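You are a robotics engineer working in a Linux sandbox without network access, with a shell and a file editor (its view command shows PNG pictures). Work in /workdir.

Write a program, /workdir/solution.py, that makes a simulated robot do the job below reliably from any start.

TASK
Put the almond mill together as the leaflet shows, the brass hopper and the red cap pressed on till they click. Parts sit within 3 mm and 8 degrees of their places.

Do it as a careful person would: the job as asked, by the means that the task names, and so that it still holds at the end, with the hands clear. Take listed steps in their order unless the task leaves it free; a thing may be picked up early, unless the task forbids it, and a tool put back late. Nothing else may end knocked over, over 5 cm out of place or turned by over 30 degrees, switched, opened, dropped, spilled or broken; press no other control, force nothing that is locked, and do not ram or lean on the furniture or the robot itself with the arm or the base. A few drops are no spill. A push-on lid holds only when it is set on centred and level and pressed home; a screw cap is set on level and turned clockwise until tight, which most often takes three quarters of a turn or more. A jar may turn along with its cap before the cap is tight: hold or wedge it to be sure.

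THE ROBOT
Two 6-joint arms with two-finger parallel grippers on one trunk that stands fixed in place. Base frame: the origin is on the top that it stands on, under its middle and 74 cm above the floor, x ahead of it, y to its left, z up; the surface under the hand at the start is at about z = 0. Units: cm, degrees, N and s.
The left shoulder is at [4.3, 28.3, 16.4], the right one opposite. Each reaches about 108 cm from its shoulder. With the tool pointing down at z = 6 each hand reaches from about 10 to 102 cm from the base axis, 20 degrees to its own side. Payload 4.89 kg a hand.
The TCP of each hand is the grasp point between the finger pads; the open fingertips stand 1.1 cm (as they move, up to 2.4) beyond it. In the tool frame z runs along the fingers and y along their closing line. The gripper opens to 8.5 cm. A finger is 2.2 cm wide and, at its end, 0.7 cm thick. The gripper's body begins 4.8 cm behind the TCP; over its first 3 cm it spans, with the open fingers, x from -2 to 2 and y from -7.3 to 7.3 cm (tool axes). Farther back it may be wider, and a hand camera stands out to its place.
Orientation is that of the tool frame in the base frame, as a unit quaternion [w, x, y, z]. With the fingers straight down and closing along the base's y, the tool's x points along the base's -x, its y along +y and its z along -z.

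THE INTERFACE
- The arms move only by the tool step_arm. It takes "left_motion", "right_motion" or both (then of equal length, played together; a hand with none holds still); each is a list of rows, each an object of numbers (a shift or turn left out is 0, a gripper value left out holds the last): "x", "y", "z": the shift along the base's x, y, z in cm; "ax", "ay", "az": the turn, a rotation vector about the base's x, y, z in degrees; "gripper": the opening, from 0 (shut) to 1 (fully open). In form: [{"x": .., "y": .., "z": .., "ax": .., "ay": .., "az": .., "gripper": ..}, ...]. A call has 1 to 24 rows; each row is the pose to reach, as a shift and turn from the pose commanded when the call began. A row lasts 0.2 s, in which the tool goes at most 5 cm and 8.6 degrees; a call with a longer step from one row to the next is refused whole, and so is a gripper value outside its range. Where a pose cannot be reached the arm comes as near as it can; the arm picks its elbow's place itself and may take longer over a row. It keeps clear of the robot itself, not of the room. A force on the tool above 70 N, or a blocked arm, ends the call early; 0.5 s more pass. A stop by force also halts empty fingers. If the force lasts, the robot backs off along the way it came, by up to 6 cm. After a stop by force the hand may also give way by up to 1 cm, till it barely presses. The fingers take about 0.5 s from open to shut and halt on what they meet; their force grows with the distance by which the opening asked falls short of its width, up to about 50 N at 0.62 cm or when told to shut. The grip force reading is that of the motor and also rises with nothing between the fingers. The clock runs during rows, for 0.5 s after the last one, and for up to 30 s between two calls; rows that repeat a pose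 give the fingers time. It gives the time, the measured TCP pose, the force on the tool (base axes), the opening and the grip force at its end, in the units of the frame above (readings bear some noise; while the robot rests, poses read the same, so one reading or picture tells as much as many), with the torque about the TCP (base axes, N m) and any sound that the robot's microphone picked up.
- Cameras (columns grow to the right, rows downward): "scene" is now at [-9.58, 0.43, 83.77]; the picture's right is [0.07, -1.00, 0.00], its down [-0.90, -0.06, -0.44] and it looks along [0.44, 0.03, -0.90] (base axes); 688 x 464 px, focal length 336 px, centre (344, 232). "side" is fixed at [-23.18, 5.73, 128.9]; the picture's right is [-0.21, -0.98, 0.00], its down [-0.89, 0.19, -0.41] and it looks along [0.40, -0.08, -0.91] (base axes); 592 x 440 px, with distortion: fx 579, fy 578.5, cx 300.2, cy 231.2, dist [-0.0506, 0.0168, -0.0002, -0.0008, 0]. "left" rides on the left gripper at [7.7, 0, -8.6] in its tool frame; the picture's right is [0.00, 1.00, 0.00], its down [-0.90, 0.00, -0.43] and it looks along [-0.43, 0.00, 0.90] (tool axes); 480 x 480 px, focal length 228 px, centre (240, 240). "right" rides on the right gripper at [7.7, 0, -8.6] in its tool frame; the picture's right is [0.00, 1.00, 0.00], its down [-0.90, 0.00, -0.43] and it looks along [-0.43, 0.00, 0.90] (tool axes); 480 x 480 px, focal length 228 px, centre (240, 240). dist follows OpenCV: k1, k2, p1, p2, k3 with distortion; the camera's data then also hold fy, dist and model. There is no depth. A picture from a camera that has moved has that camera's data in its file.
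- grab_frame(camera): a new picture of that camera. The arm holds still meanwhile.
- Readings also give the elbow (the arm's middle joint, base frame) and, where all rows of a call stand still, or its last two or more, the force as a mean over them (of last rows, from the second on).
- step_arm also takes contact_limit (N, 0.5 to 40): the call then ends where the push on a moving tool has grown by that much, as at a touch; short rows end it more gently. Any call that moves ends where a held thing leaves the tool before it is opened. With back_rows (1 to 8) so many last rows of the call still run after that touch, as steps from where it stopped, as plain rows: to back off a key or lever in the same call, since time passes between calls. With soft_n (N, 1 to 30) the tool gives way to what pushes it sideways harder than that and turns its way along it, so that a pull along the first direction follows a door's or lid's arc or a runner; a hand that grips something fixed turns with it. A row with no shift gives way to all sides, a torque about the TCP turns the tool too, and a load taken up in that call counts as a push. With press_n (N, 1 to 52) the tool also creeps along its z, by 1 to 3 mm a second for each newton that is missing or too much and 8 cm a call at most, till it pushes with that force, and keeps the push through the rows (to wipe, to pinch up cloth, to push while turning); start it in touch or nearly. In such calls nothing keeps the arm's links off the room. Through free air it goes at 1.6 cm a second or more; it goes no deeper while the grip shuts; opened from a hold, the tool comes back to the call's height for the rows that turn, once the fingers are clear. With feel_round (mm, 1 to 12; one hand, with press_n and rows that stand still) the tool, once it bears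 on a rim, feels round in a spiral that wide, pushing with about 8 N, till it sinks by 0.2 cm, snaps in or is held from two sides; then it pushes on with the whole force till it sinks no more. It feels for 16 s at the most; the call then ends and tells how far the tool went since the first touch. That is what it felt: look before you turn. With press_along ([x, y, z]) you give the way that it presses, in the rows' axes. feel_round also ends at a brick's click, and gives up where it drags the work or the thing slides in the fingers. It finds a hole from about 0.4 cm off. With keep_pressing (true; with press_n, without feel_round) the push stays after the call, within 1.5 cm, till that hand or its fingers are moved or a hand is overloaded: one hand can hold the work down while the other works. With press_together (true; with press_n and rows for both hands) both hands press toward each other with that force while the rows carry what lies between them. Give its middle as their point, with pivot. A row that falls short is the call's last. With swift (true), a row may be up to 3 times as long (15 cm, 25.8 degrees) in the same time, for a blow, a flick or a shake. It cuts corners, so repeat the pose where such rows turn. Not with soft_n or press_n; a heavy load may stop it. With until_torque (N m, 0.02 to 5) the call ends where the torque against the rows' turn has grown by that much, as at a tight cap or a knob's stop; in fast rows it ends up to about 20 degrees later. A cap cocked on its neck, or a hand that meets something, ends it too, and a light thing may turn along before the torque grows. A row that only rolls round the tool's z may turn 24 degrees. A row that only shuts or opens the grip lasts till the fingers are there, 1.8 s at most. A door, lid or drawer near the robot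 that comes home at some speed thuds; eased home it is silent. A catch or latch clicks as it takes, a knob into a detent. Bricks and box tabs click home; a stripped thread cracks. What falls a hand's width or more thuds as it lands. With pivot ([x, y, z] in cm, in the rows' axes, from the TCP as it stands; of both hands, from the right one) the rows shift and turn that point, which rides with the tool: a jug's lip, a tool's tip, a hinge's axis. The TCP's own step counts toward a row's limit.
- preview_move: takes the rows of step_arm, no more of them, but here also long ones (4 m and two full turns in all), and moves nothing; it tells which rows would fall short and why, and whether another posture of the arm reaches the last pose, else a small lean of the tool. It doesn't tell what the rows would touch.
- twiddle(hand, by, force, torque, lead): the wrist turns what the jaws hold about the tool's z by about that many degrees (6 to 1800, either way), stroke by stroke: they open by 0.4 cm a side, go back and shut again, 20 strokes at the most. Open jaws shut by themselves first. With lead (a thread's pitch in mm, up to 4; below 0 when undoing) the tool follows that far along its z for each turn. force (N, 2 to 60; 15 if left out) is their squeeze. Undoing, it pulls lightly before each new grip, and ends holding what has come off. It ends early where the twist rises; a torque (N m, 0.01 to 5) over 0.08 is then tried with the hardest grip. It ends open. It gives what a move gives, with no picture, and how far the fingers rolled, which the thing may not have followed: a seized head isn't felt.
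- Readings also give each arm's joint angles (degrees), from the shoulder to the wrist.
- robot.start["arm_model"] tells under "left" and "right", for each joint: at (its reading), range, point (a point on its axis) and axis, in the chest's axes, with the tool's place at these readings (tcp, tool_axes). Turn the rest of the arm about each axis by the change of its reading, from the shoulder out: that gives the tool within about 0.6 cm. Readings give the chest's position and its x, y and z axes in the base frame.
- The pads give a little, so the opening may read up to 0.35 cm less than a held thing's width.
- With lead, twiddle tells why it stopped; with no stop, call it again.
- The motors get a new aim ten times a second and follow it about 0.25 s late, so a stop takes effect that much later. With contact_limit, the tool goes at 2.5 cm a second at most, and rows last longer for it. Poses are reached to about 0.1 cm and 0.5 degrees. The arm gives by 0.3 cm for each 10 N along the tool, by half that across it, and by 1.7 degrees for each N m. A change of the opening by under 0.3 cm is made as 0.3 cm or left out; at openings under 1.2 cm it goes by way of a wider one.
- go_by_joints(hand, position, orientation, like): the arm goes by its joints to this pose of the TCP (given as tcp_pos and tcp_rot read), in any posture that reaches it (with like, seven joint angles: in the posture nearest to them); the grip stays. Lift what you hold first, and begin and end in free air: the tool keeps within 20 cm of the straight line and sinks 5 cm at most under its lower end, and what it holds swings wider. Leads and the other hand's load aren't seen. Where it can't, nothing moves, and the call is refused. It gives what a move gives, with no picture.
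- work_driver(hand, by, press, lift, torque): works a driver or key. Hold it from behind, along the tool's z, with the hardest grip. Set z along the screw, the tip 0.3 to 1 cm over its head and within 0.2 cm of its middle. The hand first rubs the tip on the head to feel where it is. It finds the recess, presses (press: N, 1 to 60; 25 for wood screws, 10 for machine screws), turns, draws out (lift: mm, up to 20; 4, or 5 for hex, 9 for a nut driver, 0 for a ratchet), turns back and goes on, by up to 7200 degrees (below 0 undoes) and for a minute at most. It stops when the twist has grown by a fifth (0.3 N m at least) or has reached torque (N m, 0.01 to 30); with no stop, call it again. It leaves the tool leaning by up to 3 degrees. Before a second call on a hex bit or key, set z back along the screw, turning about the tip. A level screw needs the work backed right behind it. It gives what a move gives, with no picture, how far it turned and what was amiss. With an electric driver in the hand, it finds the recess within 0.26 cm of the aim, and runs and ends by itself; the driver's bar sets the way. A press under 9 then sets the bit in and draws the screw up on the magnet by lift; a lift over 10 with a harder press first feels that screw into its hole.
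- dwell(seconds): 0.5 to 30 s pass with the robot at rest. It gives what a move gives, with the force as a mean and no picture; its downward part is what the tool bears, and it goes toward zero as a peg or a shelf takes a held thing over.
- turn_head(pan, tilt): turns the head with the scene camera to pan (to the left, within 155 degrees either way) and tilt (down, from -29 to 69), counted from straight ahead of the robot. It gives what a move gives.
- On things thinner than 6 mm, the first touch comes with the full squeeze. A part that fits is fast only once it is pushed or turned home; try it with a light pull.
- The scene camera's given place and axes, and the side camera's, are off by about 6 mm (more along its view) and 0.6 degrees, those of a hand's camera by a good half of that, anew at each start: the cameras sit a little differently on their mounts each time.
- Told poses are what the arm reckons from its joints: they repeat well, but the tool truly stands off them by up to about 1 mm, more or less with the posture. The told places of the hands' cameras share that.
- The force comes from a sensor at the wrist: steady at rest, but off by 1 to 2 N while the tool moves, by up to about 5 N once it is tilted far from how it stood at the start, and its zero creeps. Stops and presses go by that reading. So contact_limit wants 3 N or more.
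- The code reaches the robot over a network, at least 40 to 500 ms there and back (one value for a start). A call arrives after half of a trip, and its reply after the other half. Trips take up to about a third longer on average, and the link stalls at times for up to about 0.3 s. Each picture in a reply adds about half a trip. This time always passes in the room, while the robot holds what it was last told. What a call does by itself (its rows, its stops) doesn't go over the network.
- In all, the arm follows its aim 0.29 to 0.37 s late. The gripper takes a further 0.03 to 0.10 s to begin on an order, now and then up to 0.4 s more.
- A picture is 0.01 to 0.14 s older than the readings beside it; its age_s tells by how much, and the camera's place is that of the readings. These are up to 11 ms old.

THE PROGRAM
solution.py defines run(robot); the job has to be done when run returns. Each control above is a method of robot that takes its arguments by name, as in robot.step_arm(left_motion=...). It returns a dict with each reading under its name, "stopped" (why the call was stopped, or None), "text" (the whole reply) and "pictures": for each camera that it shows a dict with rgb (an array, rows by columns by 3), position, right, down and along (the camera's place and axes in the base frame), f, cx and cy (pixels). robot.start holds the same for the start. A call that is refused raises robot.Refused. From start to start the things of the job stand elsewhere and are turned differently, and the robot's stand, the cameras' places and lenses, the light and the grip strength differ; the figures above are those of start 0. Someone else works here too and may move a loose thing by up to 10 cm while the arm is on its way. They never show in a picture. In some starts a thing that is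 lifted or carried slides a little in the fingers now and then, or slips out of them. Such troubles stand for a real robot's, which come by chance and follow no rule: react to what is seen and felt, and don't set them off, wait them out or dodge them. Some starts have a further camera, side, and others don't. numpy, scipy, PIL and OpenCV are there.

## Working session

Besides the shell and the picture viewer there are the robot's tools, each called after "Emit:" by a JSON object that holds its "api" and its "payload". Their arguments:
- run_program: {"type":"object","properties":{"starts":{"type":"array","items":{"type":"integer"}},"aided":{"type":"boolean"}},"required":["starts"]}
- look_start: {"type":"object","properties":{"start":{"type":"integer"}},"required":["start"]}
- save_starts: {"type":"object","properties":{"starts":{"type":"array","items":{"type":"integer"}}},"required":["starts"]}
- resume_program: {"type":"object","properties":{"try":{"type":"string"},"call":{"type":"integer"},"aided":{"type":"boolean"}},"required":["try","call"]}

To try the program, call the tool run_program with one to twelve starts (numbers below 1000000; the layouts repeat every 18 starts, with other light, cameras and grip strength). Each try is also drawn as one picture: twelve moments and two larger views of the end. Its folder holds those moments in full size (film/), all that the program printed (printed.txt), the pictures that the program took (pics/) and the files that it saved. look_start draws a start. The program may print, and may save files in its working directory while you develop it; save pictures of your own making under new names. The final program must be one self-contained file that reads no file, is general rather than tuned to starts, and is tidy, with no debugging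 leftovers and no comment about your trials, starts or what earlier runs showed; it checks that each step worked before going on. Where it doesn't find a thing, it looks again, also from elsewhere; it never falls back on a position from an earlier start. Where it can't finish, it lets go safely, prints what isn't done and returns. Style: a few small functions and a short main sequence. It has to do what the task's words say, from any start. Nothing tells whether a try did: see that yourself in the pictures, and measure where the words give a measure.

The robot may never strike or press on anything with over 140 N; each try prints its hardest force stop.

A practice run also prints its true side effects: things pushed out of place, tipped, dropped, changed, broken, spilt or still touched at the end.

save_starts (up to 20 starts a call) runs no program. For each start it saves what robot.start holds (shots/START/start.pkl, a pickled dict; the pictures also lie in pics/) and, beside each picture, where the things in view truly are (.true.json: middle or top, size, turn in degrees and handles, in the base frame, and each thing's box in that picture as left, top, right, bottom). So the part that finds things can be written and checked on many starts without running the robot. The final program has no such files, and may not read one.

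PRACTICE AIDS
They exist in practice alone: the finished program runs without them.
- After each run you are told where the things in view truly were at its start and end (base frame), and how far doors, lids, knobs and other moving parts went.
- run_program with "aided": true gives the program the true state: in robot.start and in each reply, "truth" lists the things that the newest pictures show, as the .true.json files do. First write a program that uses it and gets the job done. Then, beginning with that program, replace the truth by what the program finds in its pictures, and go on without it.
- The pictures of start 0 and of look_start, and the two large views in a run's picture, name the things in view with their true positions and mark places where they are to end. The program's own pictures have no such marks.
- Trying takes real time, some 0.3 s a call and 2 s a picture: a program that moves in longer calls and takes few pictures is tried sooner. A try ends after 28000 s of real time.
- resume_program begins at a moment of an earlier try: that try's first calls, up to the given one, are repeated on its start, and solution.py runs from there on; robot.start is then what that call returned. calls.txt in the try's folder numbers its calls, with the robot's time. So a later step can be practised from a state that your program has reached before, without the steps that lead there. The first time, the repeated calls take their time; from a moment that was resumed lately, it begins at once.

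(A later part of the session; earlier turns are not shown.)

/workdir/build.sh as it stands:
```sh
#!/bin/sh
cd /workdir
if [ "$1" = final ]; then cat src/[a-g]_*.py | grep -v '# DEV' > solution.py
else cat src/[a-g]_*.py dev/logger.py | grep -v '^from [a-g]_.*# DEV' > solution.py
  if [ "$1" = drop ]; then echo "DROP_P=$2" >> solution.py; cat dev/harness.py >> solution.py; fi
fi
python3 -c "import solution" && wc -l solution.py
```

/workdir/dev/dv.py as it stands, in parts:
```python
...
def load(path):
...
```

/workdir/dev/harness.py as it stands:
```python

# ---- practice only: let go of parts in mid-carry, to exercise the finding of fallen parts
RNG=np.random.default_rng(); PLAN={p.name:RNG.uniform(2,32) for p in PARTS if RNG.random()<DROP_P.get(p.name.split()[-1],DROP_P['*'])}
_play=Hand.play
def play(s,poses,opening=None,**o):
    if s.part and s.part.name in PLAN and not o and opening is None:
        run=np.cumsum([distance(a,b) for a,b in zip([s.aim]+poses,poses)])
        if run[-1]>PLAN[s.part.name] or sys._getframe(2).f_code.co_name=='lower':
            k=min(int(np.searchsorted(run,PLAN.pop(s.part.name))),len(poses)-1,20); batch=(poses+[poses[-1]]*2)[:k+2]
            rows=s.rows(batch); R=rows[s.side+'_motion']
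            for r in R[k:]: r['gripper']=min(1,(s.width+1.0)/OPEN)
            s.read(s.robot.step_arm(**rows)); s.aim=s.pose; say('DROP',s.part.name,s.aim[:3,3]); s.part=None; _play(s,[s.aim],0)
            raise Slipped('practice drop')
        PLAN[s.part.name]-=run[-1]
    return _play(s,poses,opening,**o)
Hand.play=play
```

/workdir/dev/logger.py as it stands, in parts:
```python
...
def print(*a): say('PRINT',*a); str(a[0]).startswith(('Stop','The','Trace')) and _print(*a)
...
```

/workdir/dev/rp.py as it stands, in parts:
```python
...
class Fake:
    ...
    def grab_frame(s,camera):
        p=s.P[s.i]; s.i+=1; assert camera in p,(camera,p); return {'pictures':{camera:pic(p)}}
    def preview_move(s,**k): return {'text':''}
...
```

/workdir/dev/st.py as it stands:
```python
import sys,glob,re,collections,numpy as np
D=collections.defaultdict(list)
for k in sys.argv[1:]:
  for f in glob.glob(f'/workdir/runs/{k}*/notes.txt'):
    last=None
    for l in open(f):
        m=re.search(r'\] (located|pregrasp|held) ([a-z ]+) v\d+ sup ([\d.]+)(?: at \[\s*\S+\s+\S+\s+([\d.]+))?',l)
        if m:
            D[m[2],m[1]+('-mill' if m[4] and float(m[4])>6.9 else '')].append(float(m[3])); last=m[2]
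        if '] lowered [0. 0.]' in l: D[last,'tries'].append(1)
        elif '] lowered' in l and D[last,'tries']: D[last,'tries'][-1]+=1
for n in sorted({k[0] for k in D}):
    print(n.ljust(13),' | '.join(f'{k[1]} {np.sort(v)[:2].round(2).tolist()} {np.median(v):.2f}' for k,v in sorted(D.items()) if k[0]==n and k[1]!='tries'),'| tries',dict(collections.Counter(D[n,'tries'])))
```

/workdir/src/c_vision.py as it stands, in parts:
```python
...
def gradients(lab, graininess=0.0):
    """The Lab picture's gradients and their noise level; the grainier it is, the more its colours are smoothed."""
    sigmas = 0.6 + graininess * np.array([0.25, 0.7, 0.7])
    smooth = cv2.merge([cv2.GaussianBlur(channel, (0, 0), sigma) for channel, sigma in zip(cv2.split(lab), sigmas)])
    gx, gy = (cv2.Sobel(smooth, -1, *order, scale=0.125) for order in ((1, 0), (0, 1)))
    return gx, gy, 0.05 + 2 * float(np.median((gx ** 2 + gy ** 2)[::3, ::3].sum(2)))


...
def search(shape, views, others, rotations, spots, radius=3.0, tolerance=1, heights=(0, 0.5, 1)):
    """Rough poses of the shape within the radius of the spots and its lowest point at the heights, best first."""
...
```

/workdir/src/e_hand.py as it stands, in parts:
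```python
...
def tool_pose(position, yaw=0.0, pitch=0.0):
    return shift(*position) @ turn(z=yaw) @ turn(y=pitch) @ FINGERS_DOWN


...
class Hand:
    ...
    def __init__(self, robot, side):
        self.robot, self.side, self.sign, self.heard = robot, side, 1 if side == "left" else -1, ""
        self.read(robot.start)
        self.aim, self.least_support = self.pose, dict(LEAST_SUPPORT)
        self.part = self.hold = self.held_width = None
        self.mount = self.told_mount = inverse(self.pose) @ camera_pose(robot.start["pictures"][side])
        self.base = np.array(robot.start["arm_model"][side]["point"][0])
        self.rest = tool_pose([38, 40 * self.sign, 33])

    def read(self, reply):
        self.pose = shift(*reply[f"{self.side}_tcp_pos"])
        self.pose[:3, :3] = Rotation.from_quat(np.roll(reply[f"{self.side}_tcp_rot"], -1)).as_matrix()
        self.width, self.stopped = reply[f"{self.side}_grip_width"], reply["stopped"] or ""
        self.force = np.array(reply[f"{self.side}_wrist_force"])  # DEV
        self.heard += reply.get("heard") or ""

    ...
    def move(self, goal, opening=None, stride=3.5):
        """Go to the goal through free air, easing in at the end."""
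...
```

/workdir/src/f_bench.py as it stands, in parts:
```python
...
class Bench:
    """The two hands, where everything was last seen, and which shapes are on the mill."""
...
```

Emit:
{"api": "save_starts", "payload": {"starts": [3000,3001,3002,3003,3004,3005,3006,3007,3008,3009,3010,3011,3012,3013,3014,3015,3016,3017,3018,3019]}}

```text
shots/3000: start.pkl, pics/000_scene.true.json, pics/000_right.true.json, pics/000_left.true.json, pics/000_side.true.json
shots/3001: start.pkl, pics/000_scene.true.json, pics/000_right.true.json, pics/000_left.true.json, pics/000_side.true.json
shots/3002: start.pkl, pics/000_scene.true.json, pics/000_right.true.json, pics/000_left.true.json, pics/000_side.true.json
shots/3003: start.pkl, pics/000_scene.true.json, pics/000_right.true.json, pics/000_left.true.json, pics/000_side.true.json
shots/3004: start.pkl, pics/000_scene.true.json, pics/000_right.true.json, pics/000_left.true.json, pics/000_side.true.json
shots/3005: start.pkl, pics/000_scene.true.json, pics/000_right.true.json, pics/000_left.true.json, pics/000_side.true.json
shots/3006: start.pkl, pics/000_scene.true.json, pics/000_right.true.json, pics/000_left.true.json, pics/000_side.true.json
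shots/3007: start.pkl, pics/000_scene.true.json, pics/000_right.true.json, pics/000_left.true.json, pics/000_side.true.json
shots/3008: start.pkl, pics/000_scene.true.json, pics/000_right.true.json, pics/000_left.true.json, pics/000_side.true.json
shots/3009: start.pkl, pics/000_scene.true.json, pics/000_right.true.json, pics/000_left.true.json, pics/000_side.true.json
shots/3010: start.pkl, pics/000_scene.true.json, pics/000_right.true.json, pics/000_left.true.json, pics/000_side.true.json
shots/3011: start.pkl, pics/000_scene.true.json, pics/000_right.true.json, pics/000_left.true.json, pics/000_side.true.json
shots/3012: start.pkl, pics/000_scene.true.json, pics/000_right.true.json, pics/000_left.true.json, pics/000_side.true.json
shots/3013: start.pkl, pics/000_scene.true.json, pics/000_right.true.json, pics/000_left.true.json, pics/000_side.true.json
shots/3014: start.pkl, pics/000_scene.true.json, pics/000_right.true.json, pics/000_left.true.json, pics/000_side.true.json
shots/3015: start.pkl, pics/000_scene.true.json, pics/000_right.true.json, pics/000_left.true.json, pics/000_side.true.json
shots/3016: start.pkl, pics/000_scene.true.json, pics/000_right.true.json, pics/000_left.true.json, pics/000_side.true.json
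shots/3017: start.pkl, pics/000_scene.true.json, pics/000_right.true.json, pics/000_left.true.json, pics/000_side.true.json
shots/3018: start.pkl, pics/000_scene.true.json, pics/000_right.true.json, pics/000_left.true.json, pics/000_side.true.json
shots/3019: start.pkl, pics/000_scene.true.json, pics/000_right.true.json, pics/000_left.true.json, pics/000_side.true.json
```

Emit:
{"api": "save_starts", "payload": {"starts": [3020,3021,3022,3023,3024,3025,3026,3027,3028,3029,3030,3031,3032,3033,3034,3035,3036,3037,3038,3039]}}

```text
shots/3020: start.pkl, pics/000_scene.true.json, pics/000_right.true.json, pics/000_left.true.json, pics/000_side.true.json
shots/3021: start.pkl, pics/000_scene.true.json, pics/000_right.true.json, pics/000_left.true.json, pics/000_side.true.json
shots/3022: start.pkl, pics/000_scene.true.json, pics/000_right.true.json, pics/000_left.true.json, pics/000_side.true.json
shots/3023: start.pkl, pics/000_scene.true.json, pics/000_right.true.json, pics/000_left.true.json, pics/000_side.true.json
shots/3024: start.pkl, pics/000_scene.true.json, pics/000_right.true.json, pics/000_left.true.json, pics/000_side.true.json
shots/3025: start.pkl, pics/000_scene.true.json, pics/000_right.true.json, pics/000_left.true.json, pics/000_side.true.json
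start 3026: the simulator could not run this start; take another
shots/3027: start.pkl, pics/000_scene.true.json, pics/000_right.true.json, pics/000_left.true.json, pics/000_side.true.json
shots/3028: start.pkl, pics/000_scene.true.json, pics/000_right.true.json, pics/000_left.true.json, pics/000_side.true.json
shots/3029: start.pkl, pics/000_scene.true.json, pics/000_right.true.json, pics/000_left.true.json, pics/000_side.true.json
shots/3030: start.pkl, pics/000_scene.true.json, pics/000_right.true.json, pics/000_left.true.json, pics/000_side.true.json
shots/3031: start.pkl, pics/000_scene.true.json, pics/000_right.true.json, pics/000_left.true.json, pics/000_side.true.json
shots/3032: start.pkl, pics/000_scene.true.json, pics/000_right.true.json, pics/000_left.true.json, pics/000_side.true.json
shots/3033: start.pkl, pics/000_scene.true.json, pics/000_right.true.json, pics/000_left.true.json, pics/000_side.true.json
shots/3034: start.pkl, pics/000_scene.true.json, pics/000_right.true.json, pics/000_left.true.json, pics/000_side.true.json
shots/3035: start.pkl, pics/000_scene.true.json, pics/000_right.true.json, pics/000_left.true.json, pics/000_side.true.json
shots/3036: start.pkl, pics/000_scene.true.json, pics/000_right.true.json, pics/000_left.true.json, pics/000_side.true.json
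shots/3037: start.pkl, pics/000_scene.true.json, pics/000_right.true.json, pics/000_left.true.json, pics/000_side.true.json
shots/3038: start.pkl, pics/000_scene.true.json, pics/000_right.true.json, pics/000_left.true.json, pics/000_side.true.json
shots/3039: start.pkl, pics/000_scene.true.json, pics/000_right.true.json, pics/000_left.true.json, pics/000_side.true.json
```

```bash
cd /workdir && cat > dev/nz3.py <<'E'
from rp import *
def stats(path):
    rgb=cv2.imread(path)[...,::-1].copy(); lab=cv2.cvtColor(rgb.astype(np.float32)/255,cv2.COLOR_RGB2Lab)*np.float32([1,1.4,1.4])
    g=cv2.GaussianBlur(rgb.astype(np.float32).mean(2),(0,0),.5)[250:]; m=lambda im:np.percentile(np.hypot(cv2.Sobel(im,-1,1,0),cv2.Sobel(im,-1,0,1)),99.6)
    return gradients(lab)[2],m(cv2.GaussianBlur(g,(0,0),1.5))/m(g),rgb.mean()
for side in('left','right'):
    rows=[(*stats(p),re.search(r'(\d{4})/',p)[1]) for p in glob.glob(f'/workdir/shots/3???/pics/*{side}.png')+glob.glob(f'/workdir/runs/021_start20[12][156]/pics/000_{side}.png')]
    print(side,' | '.join(f'{s} n{n:.1f} s{b:.2f} m{m:.0f}' for n,b,m,s in sorted(rows,key=lambda r:-r[0]**.5-4*r[1])[:9]))
E
./py nz3.py
```

```text
left 2026 n2.4 s0.65 m84 | 3011 n2.7 s0.62 m86 | 3008 n2.2 s0.58 m93 | 3004 n1.2 s0.65 m85 | 2011 n1.0 s0.64 m69 | 3017 n1.6 s0.57 m81 | 3029 n1.3 s0.59 m89 | 3019 n2.0 s0.51 m108 | 3033 n0.9 s0.62 m102
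right 3027 n2.0 s0.68 m107 | 3036 n2.1 s0.62 m95 | 2015 n1.1 s0.65 m92 | 3015 n0.9 s0.66 m88 | 3001 n2.1 s0.53 m89 | 2011 n1.5 s0.59 m86 | 3034 n2.4 s0.50 m86 | 2026 n1.3 s0.59 m80 | 3024 n0.8 s0.66 m81
```

Emit:
{"api": "run_program", "payload": {"starts": [2026,2011,3011,3008,3004,3027,3036,3015], "aided": true}}

```text
start 2026: the program ran to its end; ended at 619 s after 291 calls; force stops 0; side effects: none; picture: runs/025_start2026/film.png
truly, at the start (base frame, cm): mill foot middle [41.5, 0.2, 1.4], turned -178.0 degrees; catch cup middle [42.7, 31.5, 3.8], turned -152.0 degrees; burr housing middle [26.6, 23.6, 2.3], turned -165.0 degrees; ring burr middle [34.9, 12.9, 2.1], turned -54.0 degrees; burr spindle middle [41.4, 19.2, 6.6], turned -79.0 degrees; hopper lid middle [37.0, -28.2, 2.0], turned -173.0 degrees; mill crank middle [48.7, -27.7, 2.1], turned 168.0 degrees; wooden grip middle [35.7, -14.9, 2.8], turned -92.0 degrees; hopper middle [44.7, -19.0, 4.1], turned 31.0 degrees; spindle cap middle [37.6, -10.5, 1.8], turned 15.0 degrees; mill leaflet middle [61.8, 1.0, 13.3], turned -89.0 degrees; mill parts board middle [34.5, 23.4, 1.2], turned -79.0 degrees; crank board middle [37.0, -21.5, 1.0], turned -90.0 degrees
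truly, at the end (base frame, cm): mill foot middle [41.5, 0.2, 1.4], turned -178.0 degrees; catch cup middle [41.5, 0.2, 4.0], turned -178.0 degrees; burr housing middle [41.4, 0.2, 7.2], turned -178.0 degrees; ring burr middle [41.4, 0.2, 8.3], turned -58.0 degrees; burr spindle middle [41.4, 0.2, 11.4], turned -88.0 degrees; hopper lid middle [41.4, 0.2, 13.8], turned 176.0 degrees; mill crank middle [41.3, 3.9, 16.5], turned 92.0 degrees; wooden grip middle [41.1, 7.7, 17.5], turned -99.0 degrees; hopper middle [41.4, 0.2, 10.3], turned 35.0 degrees; spindle cap middle [41.4, 0.3, 16.9], turned 23.0 degrees; napkin middle [38.6, -53.8, 3.2], its own corners [[39.8, -46.5, 0.0], [44.9, -54.1, 0.4], [37.7, -61.8, 0.1], [34.4, -54.5, 3.5]], 19% lying open; mill parts board middle [34.5, 23.3, 1.2], turned -79.0 degrees; crank board middle [37.0, -21.5, 1.0], turned -90.0 degrees
The mill is put together.

start 2011: the program ran to its end; ended at 577 s after 348 calls; force stops 0; side effects: none; picture: runs/025_start2011/film.png
truly, at the start (base frame, cm): mill foot middle [32.8, 4.9, 1.4], turned -93.0 degrees; catch cup middle [32.5, 17.1, 3.8], turned -81.0 degrees; burr housing middle [18.7, 20.4, 2.0], turned -35.0 degrees; ring burr middle [42.8, 16.8, 1.8], turned 48.0 degrees; burr spindle middle [38.0, 23.0, 6.6], turned -90.0 degrees; hopper lid middle [28.6, -17.1, 2.0], turned 176.0 degrees; mill crank middle [26.8, -27.8, 2.2], turned -75.0 degrees; wooden grip middle [17.4, -15.6, 1.2], turned -136.0 degrees; hopper middle [39.2, -7.3, 4.1], turned -179.0 degrees; spindle cap middle [32.1, -3.8, 0.9], turned 180.0 degrees; mill parts board middle [32.0, 28.5, 1.2], turned -90.0 degrees; mill leaflet middle [57.0, 6.0, 13.3], turned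 -90.0 degrees; crank board middle [32.0, -16.5, 1.0], turned -90.0 degrees
truly, at the end (base frame, cm): mill foot middle [32.8, 4.9, 1.4], turned -93.0 degrees; catch cup middle [32.8, 4.9, 4.0], turned -93.0 degrees; burr housing middle [32.8, 5.0, 7.2], turned -3.0 degrees; ring burr middle [32.8, 5.0, 8.3], turned 57.0 degrees; burr spindle middle [32.7, 5.0, 11.4], turned -92.0 degrees; hopper lid middle [32.7, 5.0, 13.8], turned 176.0 degrees; mill crank middle [29.0, 5.1, 16.5], turned 178.0 degrees; wooden grip middle [25.3, 5.2, 17.5], turned -125.0 degrees; hopper middle [32.8, 5.0, 10.3], turned 176.0 degrees; spindle cap middle [32.6, 5.0, 16.9], turned 119.0 degrees; napkin middle [33.6, -48.8, 3.2], its own corners [[34.8, -41.5, 0.0], [39.9, -49.2, 0.4], [32.7, -56.8, 0.1], [29.3, -49.5, 3.5]], 19% lying open; mill parts board middle [32.0, 28.5, 1.2], turned -90.0 degrees; crank board middle [32.0, -16.5, 1.0], turned -90.0 degrees
The mill is put together.

start 3011: the program ran to its end; ended at 174 s after 95 calls; force stops 0; side effects: none; picture: runs/025_start3011/film.png
truly, at the start (base frame, cm): mill foot middle [43.2, 3.1, 1.4], turned 169.0 degrees; catch cup middle [25.9, 36.5, 3.5], turned -146.0 degrees; burr housing middle [23.7, 24.4, 2.1], turned -161.0 degrees; ring burr middle [32.1, 21.9, 2.1], turned 42.0 degrees; burr spindle middle [42.7, 18.9, 6.6], turned -88.0 degrees; hopper lid middle [26.5, -15.0, 2.0], turned -151.0 degrees; mill crank middle [41.3, -33.7, 2.1], turned 114.0 degrees; wooden grip middle [36.7, -17.3, 2.8], turned -1.0 degrees; hopper middle [44.4, -9.7, 3.9], turned 72.0 degrees; spindle cap middle [34.8, -33.1, 1.8], turned -84.0 degrees; mill leaflet middle [62.8, 2.2,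 13.3], turned -91.0 degrees; mill parts board middle [36.5, 24.2, 1.2], turned -88.0 degrees; crank board middle [37.2, -22.4, 1.0], turned -90.0 degrees
truly, at the end (base frame, cm): mill foot middle [43.2, 3.1, 1.4], turned 169.0 degrees; catch cup middle [21.8, 42.8, 2.8], turned -142.0 degrees; burr housing middle [23.7, 24.4, 2.1], turned -161.0 degrees; ring burr middle [32.1, 21.9, 2.1], turned 42.0 degrees; burr spindle middle [42.7, 18.9, 6.6], turned -88.0 degrees; hopper lid middle [26.5, -15.0, 2.0], turned -151.0 degrees; mill crank middle [41.3, -33.7, 2.1], turned 114.0 degrees; wooden grip middle [36.7, -17.3, 2.8], turned -1.0 degrees; hopper middle [44.4, -9.7, 3.9], turned 72.0 degrees; spindle cap middle [34.8, -33.1, 1.8], turned -84.0 degrees; napkin middle [38.6, -53.8, 3.2], its own corners [[39.8, -46.5, 0.0], [44.9, -54.2, 0.4], [37.7, -61.8, 0.1], [34.3, -54.5, 3.5]], 19% lying open; mill parts board middle [36.5, 24.2, 1.2], turned -88.0 degrees; crank board middle [37.2, -22.4, 1.0], turned -90.0 degrees
Stopped: the catch cup could not be put on. Not done: catch cup, burr housing, ring burr, burr spindle, hopper, hopper lid, mill crank, spindle cap, wooden grip

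start 3008: the program ran to its end; ended at 589 s after 328 calls; force stops 0; side effects: none; picture: runs/025_start3008/film.png
truly, at the start (base frame, cm): mill foot middle [34.7, 1.2, 1.4], turned 73.0 degrees; catch cup middle [43.7, 32.2, 3.5], turned 6.0 degrees; burr housing middle [21.6, 29.1, 2.3], turned 170.0 degrees; ring burr middle [29.7, 32.9, 2.1], turned 40.0 degrees; burr spindle middle [35.2, 18.5, 6.6], turned -96.0 degrees; hopper lid middle [19.2, -31.6, 1.6], turned 39.0 degrees; mill crank middle [30.5, -22.0, 2.5], turned 149.0 degrees; wooden grip middle [25.9, -10.3, 2.8], turned 66.0 degrees; hopper middle [40.1, -11.8, 4.1], turned -180.0 degrees; spindle cap middle [42.2, -33.9, 0.8], turned -39.0 degrees; mill leaflet middle [57.2, -1.3, 13.3], turned -90.0 degrees; mill parts board middle [29.7, 24.6, 1.2], turned -96.0 degrees; crank board middle [32.0, -21.5, 1.0], turned -90.0 degrees
truly, at the end (base frame, cm): mill foot middle [34.7, 1.2, 1.4], turned 73.0 degrees; catch cup middle [34.7, 1.3, 4.0], turned -17.0 degrees; burr housing middle [34.7, 1.3, 7.2], turned 163.0 degrees; ring burr middle [34.7, 1.3, 8.3], turned 43.0 degrees; burr spindle middle [34.6, 1.3, 11.4], turned -109.0 degrees; hopper lid middle [34.6, 1.3, 13.8], turned -12.0 degrees; mill crank middle [31.1, 2.5, 16.5], turned 161.0 degrees; wooden grip middle [27.6, 3.7, 17.5], turned 75.0 degrees; hopper middle [34.7, 1.3, 10.3], turned -177.0 degrees; spindle cap middle [34.5, 1.3, 16.9], turned -121.0 degrees; napkin middle [33.6, -53.8, 3.2], its own corners [[34.8, -46.5, 0.0], [39.9, -54.2, 0.4], [32.7, -61.8, 0.1], [29.3, -54.5, 3.5]], 19% lying open; mill parts board middle [29.7, 24.6, 1.2], turned -96.0 degrees; crank board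 middle [32.0, -21.5, 1.0], turned -90.0 degrees
The mill is put together.

start 3004: the program ran to its end; ended at 585 s after 314 calls; force stops 0; side effects: none; picture: runs/025_start3004/film.png
truly, at the start (base frame, cm): mill foot middle [37.9, 5.7, 1.4], turned 2.0 degrees; catch cup middle [41.7, 38.1, 3.8], turned 123.0 degrees; burr housing middle [26.0, 18.3, 2.3], turned -154.0 degrees; ring burr middle [38.6, 16.0, 1.8], turned -142.0 degrees; burr spindle middle [38.0, 23.0, 6.6], turned -90.0 degrees; hopper lid middle [22.5, -10.8, 2.0], turned 123.0 degrees; mill crank middle [19.9, -24.1, 2.2], turned -134.0 degrees; wooden grip middle [30.2, -26.6, 2.8], turned -4.0 degrees; hopper middle [42.0, -12.5, 4.1], turned -94.0 degrees; spindle cap middle [31.1, -20.2, 1.8], turned -24.0 degrees; mill leaflet middle [56.9, 7.0, 13.3], turned -89.0 degrees; mill parts board middle [32.0, 28.5, 1.2], turned -90.0 degrees; crank board middle [31.9, -16.7, 1.0], turned -89.0 degrees
truly, at the end (base frame, cm): mill foot middle [37.9, 5.7, 1.4], turned 3.0 degrees; catch cup middle [37.9, 5.8, 4.0], turned 93.0 degrees; burr housing middle [37.8, 5.8, 7.2], turned -178.0 degrees; ring burr middle [37.9, 5.8, 8.3], turned -118.0 degrees; burr spindle middle [37.8, 5.7, 11.4], turned -86.0 degrees; hopper lid middle [37.8, 5.7, 13.8], turned 125.0 degrees; mill crank middle [38.0, 2.0, 16.5], turned -86.0 degrees; wooden grip middle [38.3, -1.7, 17.5], turned -5.0 degrees; hopper middle [37.8, 5.8, 10.3], turned -88.0 degrees; spindle cap middle [37.8, 5.6, 16.9], turned -47.0 degrees; napkin middle [33.6, -48.8, 3.2], its own corners [[34.8, -41.5, 0.0], [39.9, -49.2, 0.4], [32.7, -56.8, 0.1], [29.3, -49.5, 3.5]], 19% lying open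; mill parts board middle [32.0, 28.4, 1.2], turned -90.0 degrees; crank board middle [31.9, -16.6, 1.0], turned -89.0 degrees
The mill is put together.

start 3027: the program ran to its end; ended at 748 s after 429 calls; force stops 0; side effects: none; picture: runs/025_start3027/film.png
truly, at the start (base frame, cm): mill foot middle [35.6, 0.5, 1.4], turned -20.0 degrees; catch cup middle [46.6, 32.7, 3.8], turned 12.0 degrees; burr housing middle [32.9, 31.1, 2.3], turned -164.0 degrees; ring burr middle [24.6, 21.2, 1.8], turned -116.0 degrees; burr spindle middle [43.6, 22.3, 6.6], turned -85.0 degrees; hopper lid middle [24.5, -32.4, 1.6], turned 44.0 degrees; mill crank middle [49.9, -29.0, 1.5], turned -95.0 degrees; wooden grip middle [37.3, -26.0, 2.8], turned -160.0 degrees; hopper middle [33.2, -16.8, 4.1], turned 10.0 degrees; spindle cap middle [52.3, -20.2, 0.8], turned 161.0 degrees; mill leaflet middle [62.4, 2.1, 13.3], turned -92.0 degrees; crank board middle [37.0, -21.5, 1.0], turned -90.0 degrees; mill parts board middle [37.1, 27.2, 1.2], turned -85.0 degrees
truly, at the end (base frame, cm): mill foot middle [35.6, 0.5, 1.4], turned -20.0 degrees; catch cup middle [35.6, 0.5, 4.0], turned -20.0 degrees; burr housing middle [35.6, 0.5, 7.2], turned 160.0 degrees; ring burr middle [35.6, 0.6, 8.3], turned -80.0 degrees; burr spindle middle [35.6, 0.6, 11.4], turned -114.0 degrees; hopper lid middle [35.6, 0.6, 13.8], turned 19.0 degrees; mill crank middle [32.2, 2.1, 16.5], turned 156.0 degrees; wooden grip middle [28.9, 3.6, 17.5], turned -169.0 degrees; hopper middle [35.6, 0.5, 10.3], turned 19.0 degrees; spindle cap middle [35.5, 0.6, 16.9], turned -164.0 degrees; napkin middle [38.6, -53.8, 3.2], its own corners [[39.8, -46.5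, 0.0], [44.9, -54.2, 0.4], [37.7, -61.8, 0.1], [34.3, -54.5, 3.5]], 19% lying open; mill parts board middle [37.2, 27.3, 1.2], turned -85.0 degrees; crank board middle [37.0, -21.5, 1.0], turned -90.0 degrees
The mill is put together.

start 3036: the program ran to its end; ended at 661 s after 340 calls; force stops 0; side effects: none; picture: runs/025_start3036/film.png
truly, at the start (base frame, cm): mill foot middle [39.5, -5.1, 1.4], turned 13.0 degrees; catch cup middle [26.7, 30.3, 3.8], turned -75.0 degrees; burr housing middle [26.0, 20.1, 2.3], turned -22.0 degrees; ring burr middle [34.7, 8.0, 1.8], turned 92.0 degrees; burr spindle middle [42.7, 17.1, 6.6], turned -76.0 degrees; hopper lid middle [24.2, -29.9, 1.7], turned -100.0 degrees; mill crank middle [24.9, -16.2, 2.1], turned -79.0 degrees; wooden grip middle [31.3, -36.6, 2.8], turned -66.0 degrees; hopper middle [44.7, -31.1, 4.1], turned -61.0 degrees; spindle cap middle [35.4, -20.5, 1.8], turned 168.0 degrees; mill leaflet middle [61.4, -5.9, 13.3], turned -90.0 degrees; mill parts board middle [35.6, 21.0, 1.2], turned -76.0 degrees; crank board middle [37.0, -26.5, 1.0], turned -90.0 degrees; napkin middle [38.6, -58.8, 3.2], its own corners [[39.8, -51.5, 0.0], [44.9, -59.2, 0.4], [37.7, -66.8, 0.1], [34.3, -59.5, 3.5]], 19% lying open
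truly, at the end (base frame, cm): mill foot middle [39.5, -5.1, 1.4], turned 13.0 degrees; catch cup middle [39.4, -5.0, 4.0], turned -77.0 degrees; burr housing middle [39.4, -5.0, 7.1], turned 13.0 degrees; ring burr middle [39.4, -5.0, 8.3], turned 73.0 degrees; burr spindle middle [39.5, -5.0, 11.4], turned -76.0 degrees; hopper lid middle [39.5, -5.0, 13.8], turned -104.0 degrees; mill crank middle [43.1, -4.1, 16.5], turned 14.0 degrees; wooden grip middle [46.7, -3.2, 17.5], turned -56.0 degrees; hopper middle [39.4, -5.0, 10.3], turned -63.0 degrees; spindle cap middle [39.6, -5.0, 16.9], turned 167.0 degrees; napkin middle [38.6, -58.8, 3.2], its own corners [[39.8, -51.5, 0.0], [44.9, -59.2, 0.4], [37.7, -66.8, 0.1], [34.3, -59.5, 3.5]], 19% lying open; crank board middle [37.0, -26.5, 1.0], turned -90.0 degrees; mill parts board middle [35.6, 20.9, 1.2], turned -77.0 degrees
The mill is put together.

start 3015: the program ran to its end; ended at 571 s after 289 calls; force stops 0; side effects: none; picture: runs/025_start3015/film.png
truly, at the start (base frame, cm): mill foot middle [31.3, 0.6, 1.4], turned -94.0 degrees; catch cup middle [35.3, 32.6, 3.8], turned -60.0 degrees; burr housing middle [24.4, 35.2, 2.3], turned -122.0 degrees; ring burr middle [30.8, 16.9, 2.1], turned 2.0 degrees; burr spindle middle [39.1, 22.1, 6.6], turned -88.0 degrees; hopper lid middle [27.9, -13.6, 2.0], turned -138.0 degrees; mill crank middle [23.9, -26.2, 2.5], turned 30.0 degrees; wooden grip middle [23.6, -33.2, 2.8], turned 127.0 degrees; hopper middle [42.2, -12.0, 3.7], turned 8.0 degrees; spindle cap middle [23.3, -20.2, 1.8], turned 82.0 degrees; mill leaflet middle [57.1, -1.2, 13.3], turned -91.0 degrees; crank board middle [31.2, -23.5, 1.0], turned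 -90.0 degrees; mill parts board middle [32.9, 27.3, 1.2], turned -88.0 degrees
truly, at the end (base frame, cm): mill foot middle [31.3, 0.6, 1.4], turned -94.0 degrees; catch cup middle [31.3, 0.6, 4.0], turned -95.0 degrees; burr housing middle [31.4, 0.6, 7.2], turned -96.0 degrees; ring burr middle [31.4, 0.6, 8.3], turned 24.0 degrees; burr spindle middle [31.4, 0.6, 11.4], turned -94.0 degrees; hopper lid middle [31.4, 0.6, 13.8], turned -157.0 degrees; mill crank middle [35.1, 0.2, 16.5], turned -5.0 degrees; wooden grip middle [38.8, -0.1, 17.5], turned 127.0 degrees; hopper middle [31.4, 0.6, 10.3], turned 13.0 degrees; spindle cap middle [31.5, 0.5, 16.9], turned 74.0 degrees; napkin middle [33.6, -53.8, 3.2], its own corners [[34.8, -46.5, 0.0], [39.9, -54.2, 0.4], [32.7, -61.8, 0.1], [29.3, -54.5, 3.5]], 19% lying open; mill parts board middle [32.9, 27.3, 1.2], turned -88.0 degrees; crank board middle [31.2, -23.5, 1.0], turned -90.0 degrees
The mill is put together.
```

```bash
cd /workdir && ./py st.py 023; grep -H "PRINT\|not recognised\|WRONG\|MISSING" runs/023*/notes.txt | sed 's#runs/023_start##; s#/notes.txt##' | cut -c1-190 | grep -v "put together" | head -50
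```

```text
grep: runs/023*/notes.txt: No such file or directory
```

```bash
cd /workdir && ./py st.py 025; cut -c1-200 runs/025_start3011/notes.txt | head -22; grep -H "PRINT\|not recognised\|WRONG\|MISSING" runs/025*/notes.txt | grep -v 3011 | sed 's#runs/025_start##; s#/notes.txt##' | cut -c1-170 | grep -v "put together" | head -40
```

```text
burr housing  held [0.51, 0.53] 0.64 | located [0.7, 0.72] 0.74 | located-mill [0.69, 0.73] 0.74 | pregrasp [0.59, 0.64] 0.68 | tries {1: 7}
burr spindle  held [0.39, 0.41] 0.53 | located [0.48, 0.52] 0.53 | located-mill [0.37, 0.39] 0.47 | pregrasp [0.37, 0.45] 0.47 | tries {1: 7}
catch cup     held [0.35, 0.39] 0.42 | located [0.32, 0.34] 0.54 | pregrasp [0.08, 0.37] 0.45 | tries {1: 7}
hopper        held [0.49, 0.49] 0.60 | located [0.59, 0.61] 0.63 | located-mill [0.61, 0.65] 0.67 | pregrasp [0.54, 0.56] 0.61 | tries {1: 5, 6: 1, 4: 1}
hopper lid    held [0.53, 0.53] 0.56 | located [0.74, 0.74] 0.76 | located-mill [0.65, 0.67] 0.68 | pregrasp [0.11, 0.64] 0.69 | tries {3: 1, 1: 6}
mill crank    held [0.53, 0.53] 0.57 | located [0.56, 0.56] 0.62 | located-mill [0.62, 0.63] 0.68 | pregrasp [0.45, 0.5] 0.54 | tries {1: 7}
ring burr     held [0.59, 0.59] 0.68 | located [0.69, 0.74] 0.80 | located-mill [0.66, 0.67] 0.72 | pregrasp [0.65, 0.72] 0.78 | tries {1: 7}
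spindle cap   held [0.43, 0.44] 0.52 | located [0.52, 0.58] 0.65 | located-mill [0.59, 0.64] 0.66 | pregrasp [0.31, 0.4] 0.58 | tries {1: 7}
wooden grip   held [0.44, 0.44] 0.66 | located [0.62, 0.65] 0.71 | located-mill [0.59, 0.63] 0.69 | pregrasp [0.34, 0.39] 0.55 | pregrasp-mill [0.5] 0.50 | tries {5: 1, 1: 3, 4: 2, 2: 2}
[16 27s] fixtures right [-0.23  0.19  0.17 -0.02  0.13 -0.18] ['0.69', '0.76'] at [43.   3.1  1.4] err [-0.15  0.05 -0.05] tilt 0/0 dyaw 0
[29 51s] fixtures left [ 0.05 -0.32 -0.33 -0.05 -0.11 -0.4 ] ['0.44', '0.67', '0.71'] at [43.2  3.   1.3] err [ 0.04 -0.09 -0.06] tilt 0/0 dyaw 1
[29 51s] stock walls [74.52 70.22] 0.72 cup 0.34 housing 0.64 burr 0.68 spindle 0.44 hopper 0.59 lid 0.69 crank 0.65 cap 0.77 grip 0.74
[33 87s] located catch cup v14 sup 0.39 at [26.  36.4  3.5] err [ 0.12 -0.08  0.03] tilt 13/13 dyaw 1
[36 91s] pregrasp catch cup v15 sup 0.08 at [26.  36.4  3.5] err [ 4.22 -6.38  0.73] tilt 13/0 dyaw -3 lean 20 yaw -56 tcp [0.   0.15 4.08] open 8.2 handle 0
[36 91s] PRINT catch cup: it is no longer there
[40 97s] not recognised catch cup v17 sup 0.21 at [26.2 33.1  4.4] err [ 4.44 -9.69  1.58] tilt 22/0 dyaw -35
[48 108s] stock walls [74.52 70.22] 0.71 cup 0.39 housing 0.63 burr 0.72 spindle 0.49 hopper 0.51 lid 0.54 crank 0.00 cap 0.00 grip 0.72
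[57 131s] PRINT catch cup: the left arm fell short of its goal
[61 137s] PRINT catch cup: the left arm fell short of its goal
[64 140s] PRINT catch cup: the left arm fell short of its goal
[67 143s] PRINT catch cup: the left arm fell short of its goal
[70 146s] PRINT catch cup: the left arm fell short of its goal
[73 150s] PRINT catch cup: the left arm fell short of its goal
[76 153s] PRINT catch cup: the left arm fell short of its goal
[79 156s] PRINT catch cup: the left arm fell short of its goal
[82 159s] PRINT catch cup: the left arm fell short of its goal
[85 162s] PRINT catch cup: the left arm fell short of its goal
[88 166s] PRINT catch cup: the left arm fell short of its goal
[91 169s] PRINT catch cup: the left arm fell short of its goal
[94 172s] PRINT catch cup: the left arm fell short of its goal
[94 172s] PRINT Stopped: the catch cup could not be put on. Not done: catch cup, burr housing, ring burr, burr spindle, hopper, hopper lid, mill crank, spindle cap, wooden grip
3004:[174 329s] PRINT hopper lid: it is no longer there
3004:[178 333s] not recognised hopper lid v52 sup 0.12 at [ 24.9 -13.1   4.6] err [-4.28  1.1   2.63] tilt 33/0
3027:[43 101s] PRINT catch cup: it slipped out of the fingers
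3027:[47 105s] not recognised catch cup v17 sup 0.29 at [39.3  7.1  6.4] err [-1.93 -3.65  3.56] tilt 98/0 dyaw 38
```

```bash
cd /workdir && sed -n 48,64p runs/025_start3011/calls.txt | tr '\n' ';'; tail -5 runs/025_start3011/notes.txt | cut -c1-200; cat > solution.py <<'E'
def run(robot):
    show = lambda r: print("\n".join(l for l in r["text"].split("\n") if not l.startswith(("right", "chest", "head"))), "\n")
    show(robot.start)
    for row in ({"z": 4}, {"x": 4}, {"az": 8}, {"az": -8}, {"z": -4}):
        print(row, robot.preview_move(left_motion=[row])["text"][:300])
E
```

```text
48 108.4 s grab_frame;49 117.7 s step_arm;50 117.9 s grab_frame;51 120.1 s step_arm;52 120.3 s grab_frame;53 125.5 s step_arm;54 127.7 s step_arm;55 129.4 s step_arm;56 130.4 s step_arm;57 131.4 s step_arm;58 133.5 s step_arm;59 134.8 s step_arm;60 135.9 s step_arm;61 136.9 s step_arm;62 138.0 s step_arm;63 139.1 s step_arm;64 140.1 s step_arm;[88 166s] PRINT catch cup: the left arm fell short of its goal
[91 169s] PRINT catch cup: the left arm fell short of its goal
[94 172s] PRINT catch cup: the left arm fell short of its goal
[94 172s] PRINT Stopped: the catch cup could not be put on. Not done: catch cup, burr housing, ring burr, burr spindle, hopper, hopper lid, mill crank, spindle cap, wooden grip
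[95 174s] real 302 in calls 127
```

Emit:
{"api": "resume_program", "payload": {"try": "025_start3011", "call": 57}}

```text
start 3011: the program ran to its end; ended at 133 s after 5 calls; force stops 0; side effects: none; picture: runs/026_start3011/film.png
truly, at the start (base frame, cm): mill foot middle [43.2, 3.1, 1.4], turned 169.0 degrees; catch cup middle [25.9, 36.5, 3.5], turned -146.0 degrees; burr housing middle [23.7, 24.4, 2.1], turned -161.0 degrees; ring burr middle [32.1, 21.9, 2.1], turned 42.0 degrees; burr spindle middle [42.7, 18.9, 6.6], turned -88.0 degrees; hopper lid middle [26.5, -15.0, 2.0], turned -151.0 degrees; mill crank middle [41.3, -33.7, 2.1], turned 114.0 degrees; wooden grip middle [36.7, -17.3, 2.8], turned -1.0 degrees; hopper middle [44.4, -9.7, 3.9], turned 72.0 degrees; spindle cap middle [34.8, -33.1, 1.8], turned -84.0 degrees; mill leaflet middle [62.8, 2.2, 13.3], turned -91.0 degrees; mill parts board middle [36.5, 24.2, 1.2], turned -88.0 degrees; crank board middle [37.2, -22.4, 1.0], turned -90.0 degrees
truly, at the end (base frame, cm): mill foot middle [43.2, 3.1, 1.4], turned 169.0 degrees; catch cup middle [21.8, 42.8, 2.8], turned -142.0 degrees; burr housing middle [23.7, 24.4, 2.1], turned -161.0 degrees; ring burr middle [32.1, 21.9, 2.1], turned 42.0 degrees; burr spindle middle [42.7, 18.9, 6.6], turned -88.0 degrees; hopper lid middle [26.5, -15.0, 2.0], turned -151.0 degrees; mill crank middle [41.3, -33.7, 2.1], turned 114.0 degrees; wooden grip middle [36.7, -17.3, 2.8], turned -1.0 degrees; hopper middle [44.4, -9.7, 3.9], turned 72.0 degrees; spindle cap middle [34.8, -33.1, 1.8], turned -84.0 degrees; napkin middle [38.6, -53.8, 3.2], its own corners [[39.8, -46.5, 0.0], [44.9, -54.2, 0.4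], [37.7, -61.8, 0.1], [34.3, -54.5, 3.5]], 19% lying open; crank board middle [37.2, -22.4, 1.0], turned -90.0 degrees; mill parts board middle [36.5, 24.2, 1.2], turned -88.0 degrees
clock: 131.4
left_tcp_pos: [21.92, 42.69, 36.27]
left_tcp_rot: [0.0, -0.326, 0.945, 0.001]
left_wrist_force: [0.3, -0.4, 0.0]
left_torque: [0.05, 0.05, 0.0]
left_grip_width: 0.0
left_grip_force: 39.4
left_joint angles: [-59.7, -55.6, 0.0, 114.8, 59.3, 90.0, -21.6]
left_elbow: [-11.1, 11.39, 40.41]
left hand out of reach, approached as far as the arm can: row 1 (row 1: the arm would meet the robot's body; short by 1.1 cm and 0.0 degrees)
left joints allow a turn about the tool's z of: [150.0, -190.0] 

{'z': 4} every row is in reach
{'x': 4} every row is in reach
{'az': 8} every row is in reach
{'az': -8} every row is in reach
{'z': -4} left hand would fall short: row 1 (row 1: the arm would meet the robot's body; short by 3.7 cm and 0.0 degrees; no clear posture reaches the last pose from here; it does with the tool turned by [-15.0, 2.0, 0.0] degrees about the base axes)
```

Emit:
{"api": "resume_program", "payload": {"try": "025_start3011", "call": 64}}

```text
start 3011: the program ran to its end; ended at 141 s after 5 calls; force stops 0; side effects: none; picture: runs/027_start3011/film.png
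truly, at the start (base frame, cm): mill foot middle [43.2, 3.1, 1.4], turned 169.0 degrees; catch cup middle [25.9, 36.5, 3.5], turned -146.0 degrees; burr housing middle [23.7, 24.4, 2.1], turned -161.0 degrees; ring burr middle [32.1, 21.9, 2.1], turned 42.0 degrees; burr spindle middle [42.7, 18.9, 6.6], turned -88.0 degrees; hopper lid middle [26.5, -15.0, 2.0], turned -151.0 degrees; mill crank middle [41.3, -33.7, 2.1], turned 114.0 degrees; wooden grip middle [36.7, -17.3, 2.8], turned -1.0 degrees; hopper middle [44.4, -9.7, 3.9], turned 72.0 degrees; spindle cap middle [34.8, -33.1, 1.8], turned -84.0 degrees; mill leaflet middle [62.8, 2.2, 13.3], turned -91.0 degrees; mill parts board middle [36.5, 24.2, 1.2], turned -88.0 degrees; crank board middle [37.2, -22.4, 1.0], turned -90.0 degrees
truly, at the end (base frame, cm): mill foot middle [43.2, 3.1, 1.4], turned 169.0 degrees; catch cup middle [21.8, 42.8, 2.8], turned -142.0 degrees; burr housing middle [23.7, 24.4, 2.1], turned -161.0 degrees; ring burr middle [32.1, 21.9, 2.1], turned 42.0 degrees; burr spindle middle [42.7, 18.9, 6.6], turned -88.0 degrees; hopper lid middle [26.5, -15.0, 2.0], turned -151.0 degrees; mill crank middle [41.3, -33.7, 2.1], turned 114.0 degrees; wooden grip middle [36.7, -17.3, 2.8], turned -1.0 degrees; hopper middle [44.4, -9.7, 3.9], turned 72.0 degrees; spindle cap middle [34.8, -33.1, 1.8], turned -84.0 degrees; napkin middle [38.6, -53.8, 3.2], its own corners [[39.8, -46.5, 0.0], [44.9, -54.2, 0.4], [37.7, -61.8, 0.1], [34.3, -54.5, 3.5]], 19% lying open; crank board middle [37.2, -22.4, 1.0], turned -90.0 degrees; mill parts board middle [36.5, 24.2, 1.2], turned -88.0 degrees
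clock: 140.1
left_tcp_pos: [23.67, 41.36, 35.08]
left_tcp_rot: [-0.002, -0.253, 0.968, 0.0]
left_wrist_force: [0.5, -0.1, -0.1]
left_torque: [0.01, 0.08, 0.01]
left_grip_width: 8.52
left_grip_force: 0.0
left_joint angles: [-47.0, -52.4, 0.0, 116.7, 64.2, 90.1, -17.7]
left_elbow: [-16.5, 16.89, 42.31]
left hand out of reach, approached as far as the arm can: row 1 (row 1: the arm would meet the robot's body; short by 3.2 cm and 5.0 degrees)
left joints allow a turn about the tool's z of: [150.0, -190.0] 

{'z': 4} every row is in reach
{'x': 4} every row is in reach
{'az': 8} every row is in reach
{'az': -8} every row is in reach
{'z': -4} left hand would fall short: row 1 (row 1: the arm would meet the robot's body; short by 4.0 cm and 0.0 degrees; no clear posture reaches the last pose from here; it does with the tool turned by [-13.0, -7.0, 0.0] degrees about the base axes)
```

```bash
cd /workdir && ./build.sh final >/dev/null && cat >> solution.py <<'E'


def run(robot):
    import re
    bench = Bench(robot)
    for hand in bench.hands:
        hand.move(tool_pose([*hand.pose[:2, 3], 34]))
        hand.move(hand.rest)
    for hand in bench.hands:
        print(hand.side, hand.base)
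        for heading in (-60, -40, -20, 0, 15, 30, 45, 60, 75):
            out = []
            for z in (4, 12, 20, 28, 35, 42):
                R = np.arange(42, 13, -1.5); a = np.radians(heading) * hand.sign
                goals = [tool_pose([*(hand.base[:2] + r * np.array([np.cos(a), np.sin(a)])), z]) for r in R]
                t = robot.preview_move(**hand.rows(goals))["text"]
                m = re.search(r"\(row (\d+): (.*?);", t); f = re.search(r"short: rows? (\d+)", t)
                out.append(f"{R[int(f[1]) - 1]:4.1f} {m[2].split()[-1][:4] if m else t[:80]}" if f else "  ok     ")
            print(f"{heading:4d}", " | ".join(out))
E
```

```text
(no output)
```

Emit:
{"api": "resume_program", "payload": {"try": "025_start3011", "call": 0}}

```text
refused: call: 1 to 95 in that try
```

Emit:
{"api": "resume_program", "payload": {"try": "025_start3011", "call": 1}}

```text
start 3011: the program crashed; ended at 1 s after 0 calls; force stops 0; side effects: none; picture: runs/028_start3011/film.png
truly, at the start (base frame, cm): mill foot middle [43.2, 3.1, 1.4], turned 169.0 degrees; catch cup middle [25.9, 36.5, 3.5], turned -146.0 degrees; burr housing middle [23.7, 24.4, 2.1], turned -161.0 degrees; ring burr middle [32.1, 21.9, 2.1], turned 42.0 degrees; burr spindle middle [42.7, 18.9, 6.6], turned -88.0 degrees; hopper lid middle [26.5, -15.0, 2.0], turned -151.0 degrees; mill crank middle [41.3, -33.7, 2.1], turned 114.0 degrees; wooden grip middle [36.7, -17.3, 2.8], turned -1.0 degrees; hopper middle [44.4, -9.7, 3.9], turned 72.0 degrees; spindle cap middle [34.8, -33.1, 1.8], turned -84.0 degrees; mill leaflet middle [62.8, 2.2, 13.3], turned -91.0 degrees; mill parts board middle [36.5, 24.2, 1.2], turned -88.0 degrees; crank board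 middle [37.2, -22.4, 1.0], turned -90.0 degrees
truly, at the end (base frame, cm): mill foot middle [43.2, 3.1, 1.4], turned 169.0 degrees; catch cup middle [25.9, 36.5, 3.5], turned -146.0 degrees; burr housing middle [23.7, 24.4, 2.1], turned -161.0 degrees; ring burr middle [32.1, 21.9, 2.1], turned 42.0 degrees; burr spindle middle [42.7, 18.9, 6.6], turned -88.0 degrees; hopper lid middle [26.5, -15.0, 2.0], turned -151.0 degrees; mill crank middle [41.3, -33.7, 2.1], turned 114.0 degrees; wooden grip middle [36.7, -17.3, 2.8], turned -1.0 degrees; hopper middle [44.4, -9.7, 3.9], turned 72.0 degrees; spindle cap middle [34.8, -33.1, 1.8], turned -84.0 degrees; mill leaflet middle [62.8, 2.2, 13.3], turned -91.0 degrees; mill parts board middle [36.5, 24.2, 1.2], turned -88.0 degrees; crank board middle [37.2, -22.4, 1.0], turned -90.0 degrees
Traceback (most recent call last):
  File "solution.py", line 1430, in run
    bench = Bench(robot)
  File "solution.py", line 816, in __init__
    self.hands = [Hand(robot, side) for side in ("right", "left")]
                  ~~~~^^^^^^^^^^^^^
  File "solution.py", line 709, in __init__
    self.mount = self.told_mount = inverse(self.pose) @ camera_pose(robot.start["pictures"][side])
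                                                                    ~~~~~~~~~~~~~~~~~~~~~~~^^^^^^
KeyError: 'right'
```

```bash
cd /workdir && python3 - <<'E'
import pickle
s=open('solution.py').read()
S=pickle.load(open('shots/3011/start.pkl','rb')); am={k:{'point':[list(map(float,S['arm_model'][k]['point'][0]))]} for k in('left','right')}
s=s.replace("    import re\n    bench = Bench(robot)",f"    import re\n    robot.start['pictures'] = {{c: robot.grab_frame(camera=c)['pictures'][c] for c in ('left', 'right')}}\n    robot.start.setdefault('arm_model', {am})\n    bench = Bench(robot)")
open('solution.py','w').write(s); print(am)
E
```

```text
{'left': {'point': [[6.0, 42.0, 0.0]]}, 'right': {'point': [[6.0, -42.0, 0.0]]}}
```

Emit:
{"api": "resume_program", "payload": {"try": "025_start3011", "call": 1}}

```text
start 3011: the program ran to its end; ended at 32 s after 114 calls; force stops 0; side effects: none; picture: runs/029_start3011/film.png
truly, at the start (base frame, cm): mill foot middle [43.2, 3.1, 1.4], turned 169.0 degrees; catch cup middle [25.9, 36.5, 3.5], turned -146.0 degrees; burr housing middle [23.7, 24.4, 2.1], turned -161.0 degrees; ring burr middle [32.1, 21.9, 2.1], turned 42.0 degrees; burr spindle middle [42.7, 18.9, 6.6], turned -88.0 degrees; hopper lid middle [26.5, -15.0, 2.0], turned -151.0 degrees; mill crank middle [41.3, -33.7, 2.1], turned 114.0 degrees; wooden grip middle [36.7, -17.3, 2.8], turned -1.0 degrees; hopper middle [44.4, -9.7, 3.9], turned 72.0 degrees; spindle cap middle [34.8, -33.1, 1.8], turned -84.0 degrees; mill leaflet middle [62.8, 2.2, 13.3], turned -91.0 degrees; mill parts board middle [36.5, 24.2, 1.2], turned -88.0 degrees; crank board middle [37.2, -22.4, 1.0], turned -90.0 degrees
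truly, at the end (base frame, cm): mill foot middle [43.2, 3.1, 1.4], turned 169.0 degrees; catch cup middle [25.9, 36.5, 3.5], turned -146.0 degrees; burr housing middle [23.7, 24.4, 2.1], turned -161.0 degrees; ring burr middle [32.1, 21.9, 2.1], turned 42.0 degrees; burr spindle middle [42.7, 18.9, 6.6], turned -88.0 degrees; hopper lid middle [26.5, -15.0, 2.0], turned -151.0 degrees; mill crank middle [41.3, -33.7, 2.1], turned 114.0 degrees; wooden grip middle [36.7, -17.3, 2.8], turned -1.0 degrees; hopper middle [44.4, -9.7, 3.9], turned 72.0 degrees; spindle cap middle [34.8, -33.1, 1.8], turned -84.0 degrees; napkin middle [38.6, -53.8, 3.2], its own corners [[39.8, -46.5, 0.0], [44.9, -54.2, 0.4], [37.7, -61.8, 0.1], [34.3, -54.5, 3.5]], 19% lying open; mill parts board middle [36.5, 24.2, 1.2], turned -88.0 degrees; crank board middle [37.2, -22.4, 1.0], turned -90.0 degrees
right [  6. -42.   0.]
 -60 22.5 body | 19.5 body | 15.0 body |   ok      |   ok      |   ok     
 -40 22.5 body | 19.5 body | 15.0 body |   ok      |   ok      |   ok     
 -20 22.5 body | 19.5 body | 16.5 body | 15.0 body | 15.0 body | 13.5 body
   0 22.5 body | 19.5 body | 19.5 body | 18.0 body | 16.5 body | 13.5 body
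  15 22.5 body | 19.5 body | 19.5 body | 16.5 body | 16.5 body |   ok     
  30 22.5 body | 19.5 body | 18.0 body |   ok      |   ok      |   ok     
  45 22.5 body | 19.5 body | 18.0 body |   ok      |   ok      |   ok     
  60 22.5 body | 19.5 body | 18.0 body |   ok      |   ok      |   ok     
  75 22.5 body | 19.5 body | 18.0 body |   ok      |   ok      |   ok     
left [ 6. 42.  0.]
 -60 22.5 body | 19.5 body | 15.0 body |   ok      |   ok      |   ok     
 -40 22.5 body | 19.5 body | 15.0 body |   ok      |   ok      |   ok     
 -20 22.5 body | 19.5 body | 16.5 body | 15.0 body | 15.0 body | 13.5 body
   0 22.5 body | 19.5 body | 19.5 body | 18.0 body | 16.5 body | 13.5 body
  15 22.5 body | 19.5 body | 19.5 body | 16.5 body | 16.5 body |   ok     
  30 22.5 body | 19.5 body | 18.0 body |   ok      |   ok      |   ok     
  45 22.5 body | 19.5 body | 18.0 body |   ok      |   ok      |   ok     
  60 22.5 body | 19.5 body | 18.0 body |   ok      |   ok      |   ok     
  75 22.5 body | 19.5 body | 18.0 body |   ok      |   ok      |   ok
```

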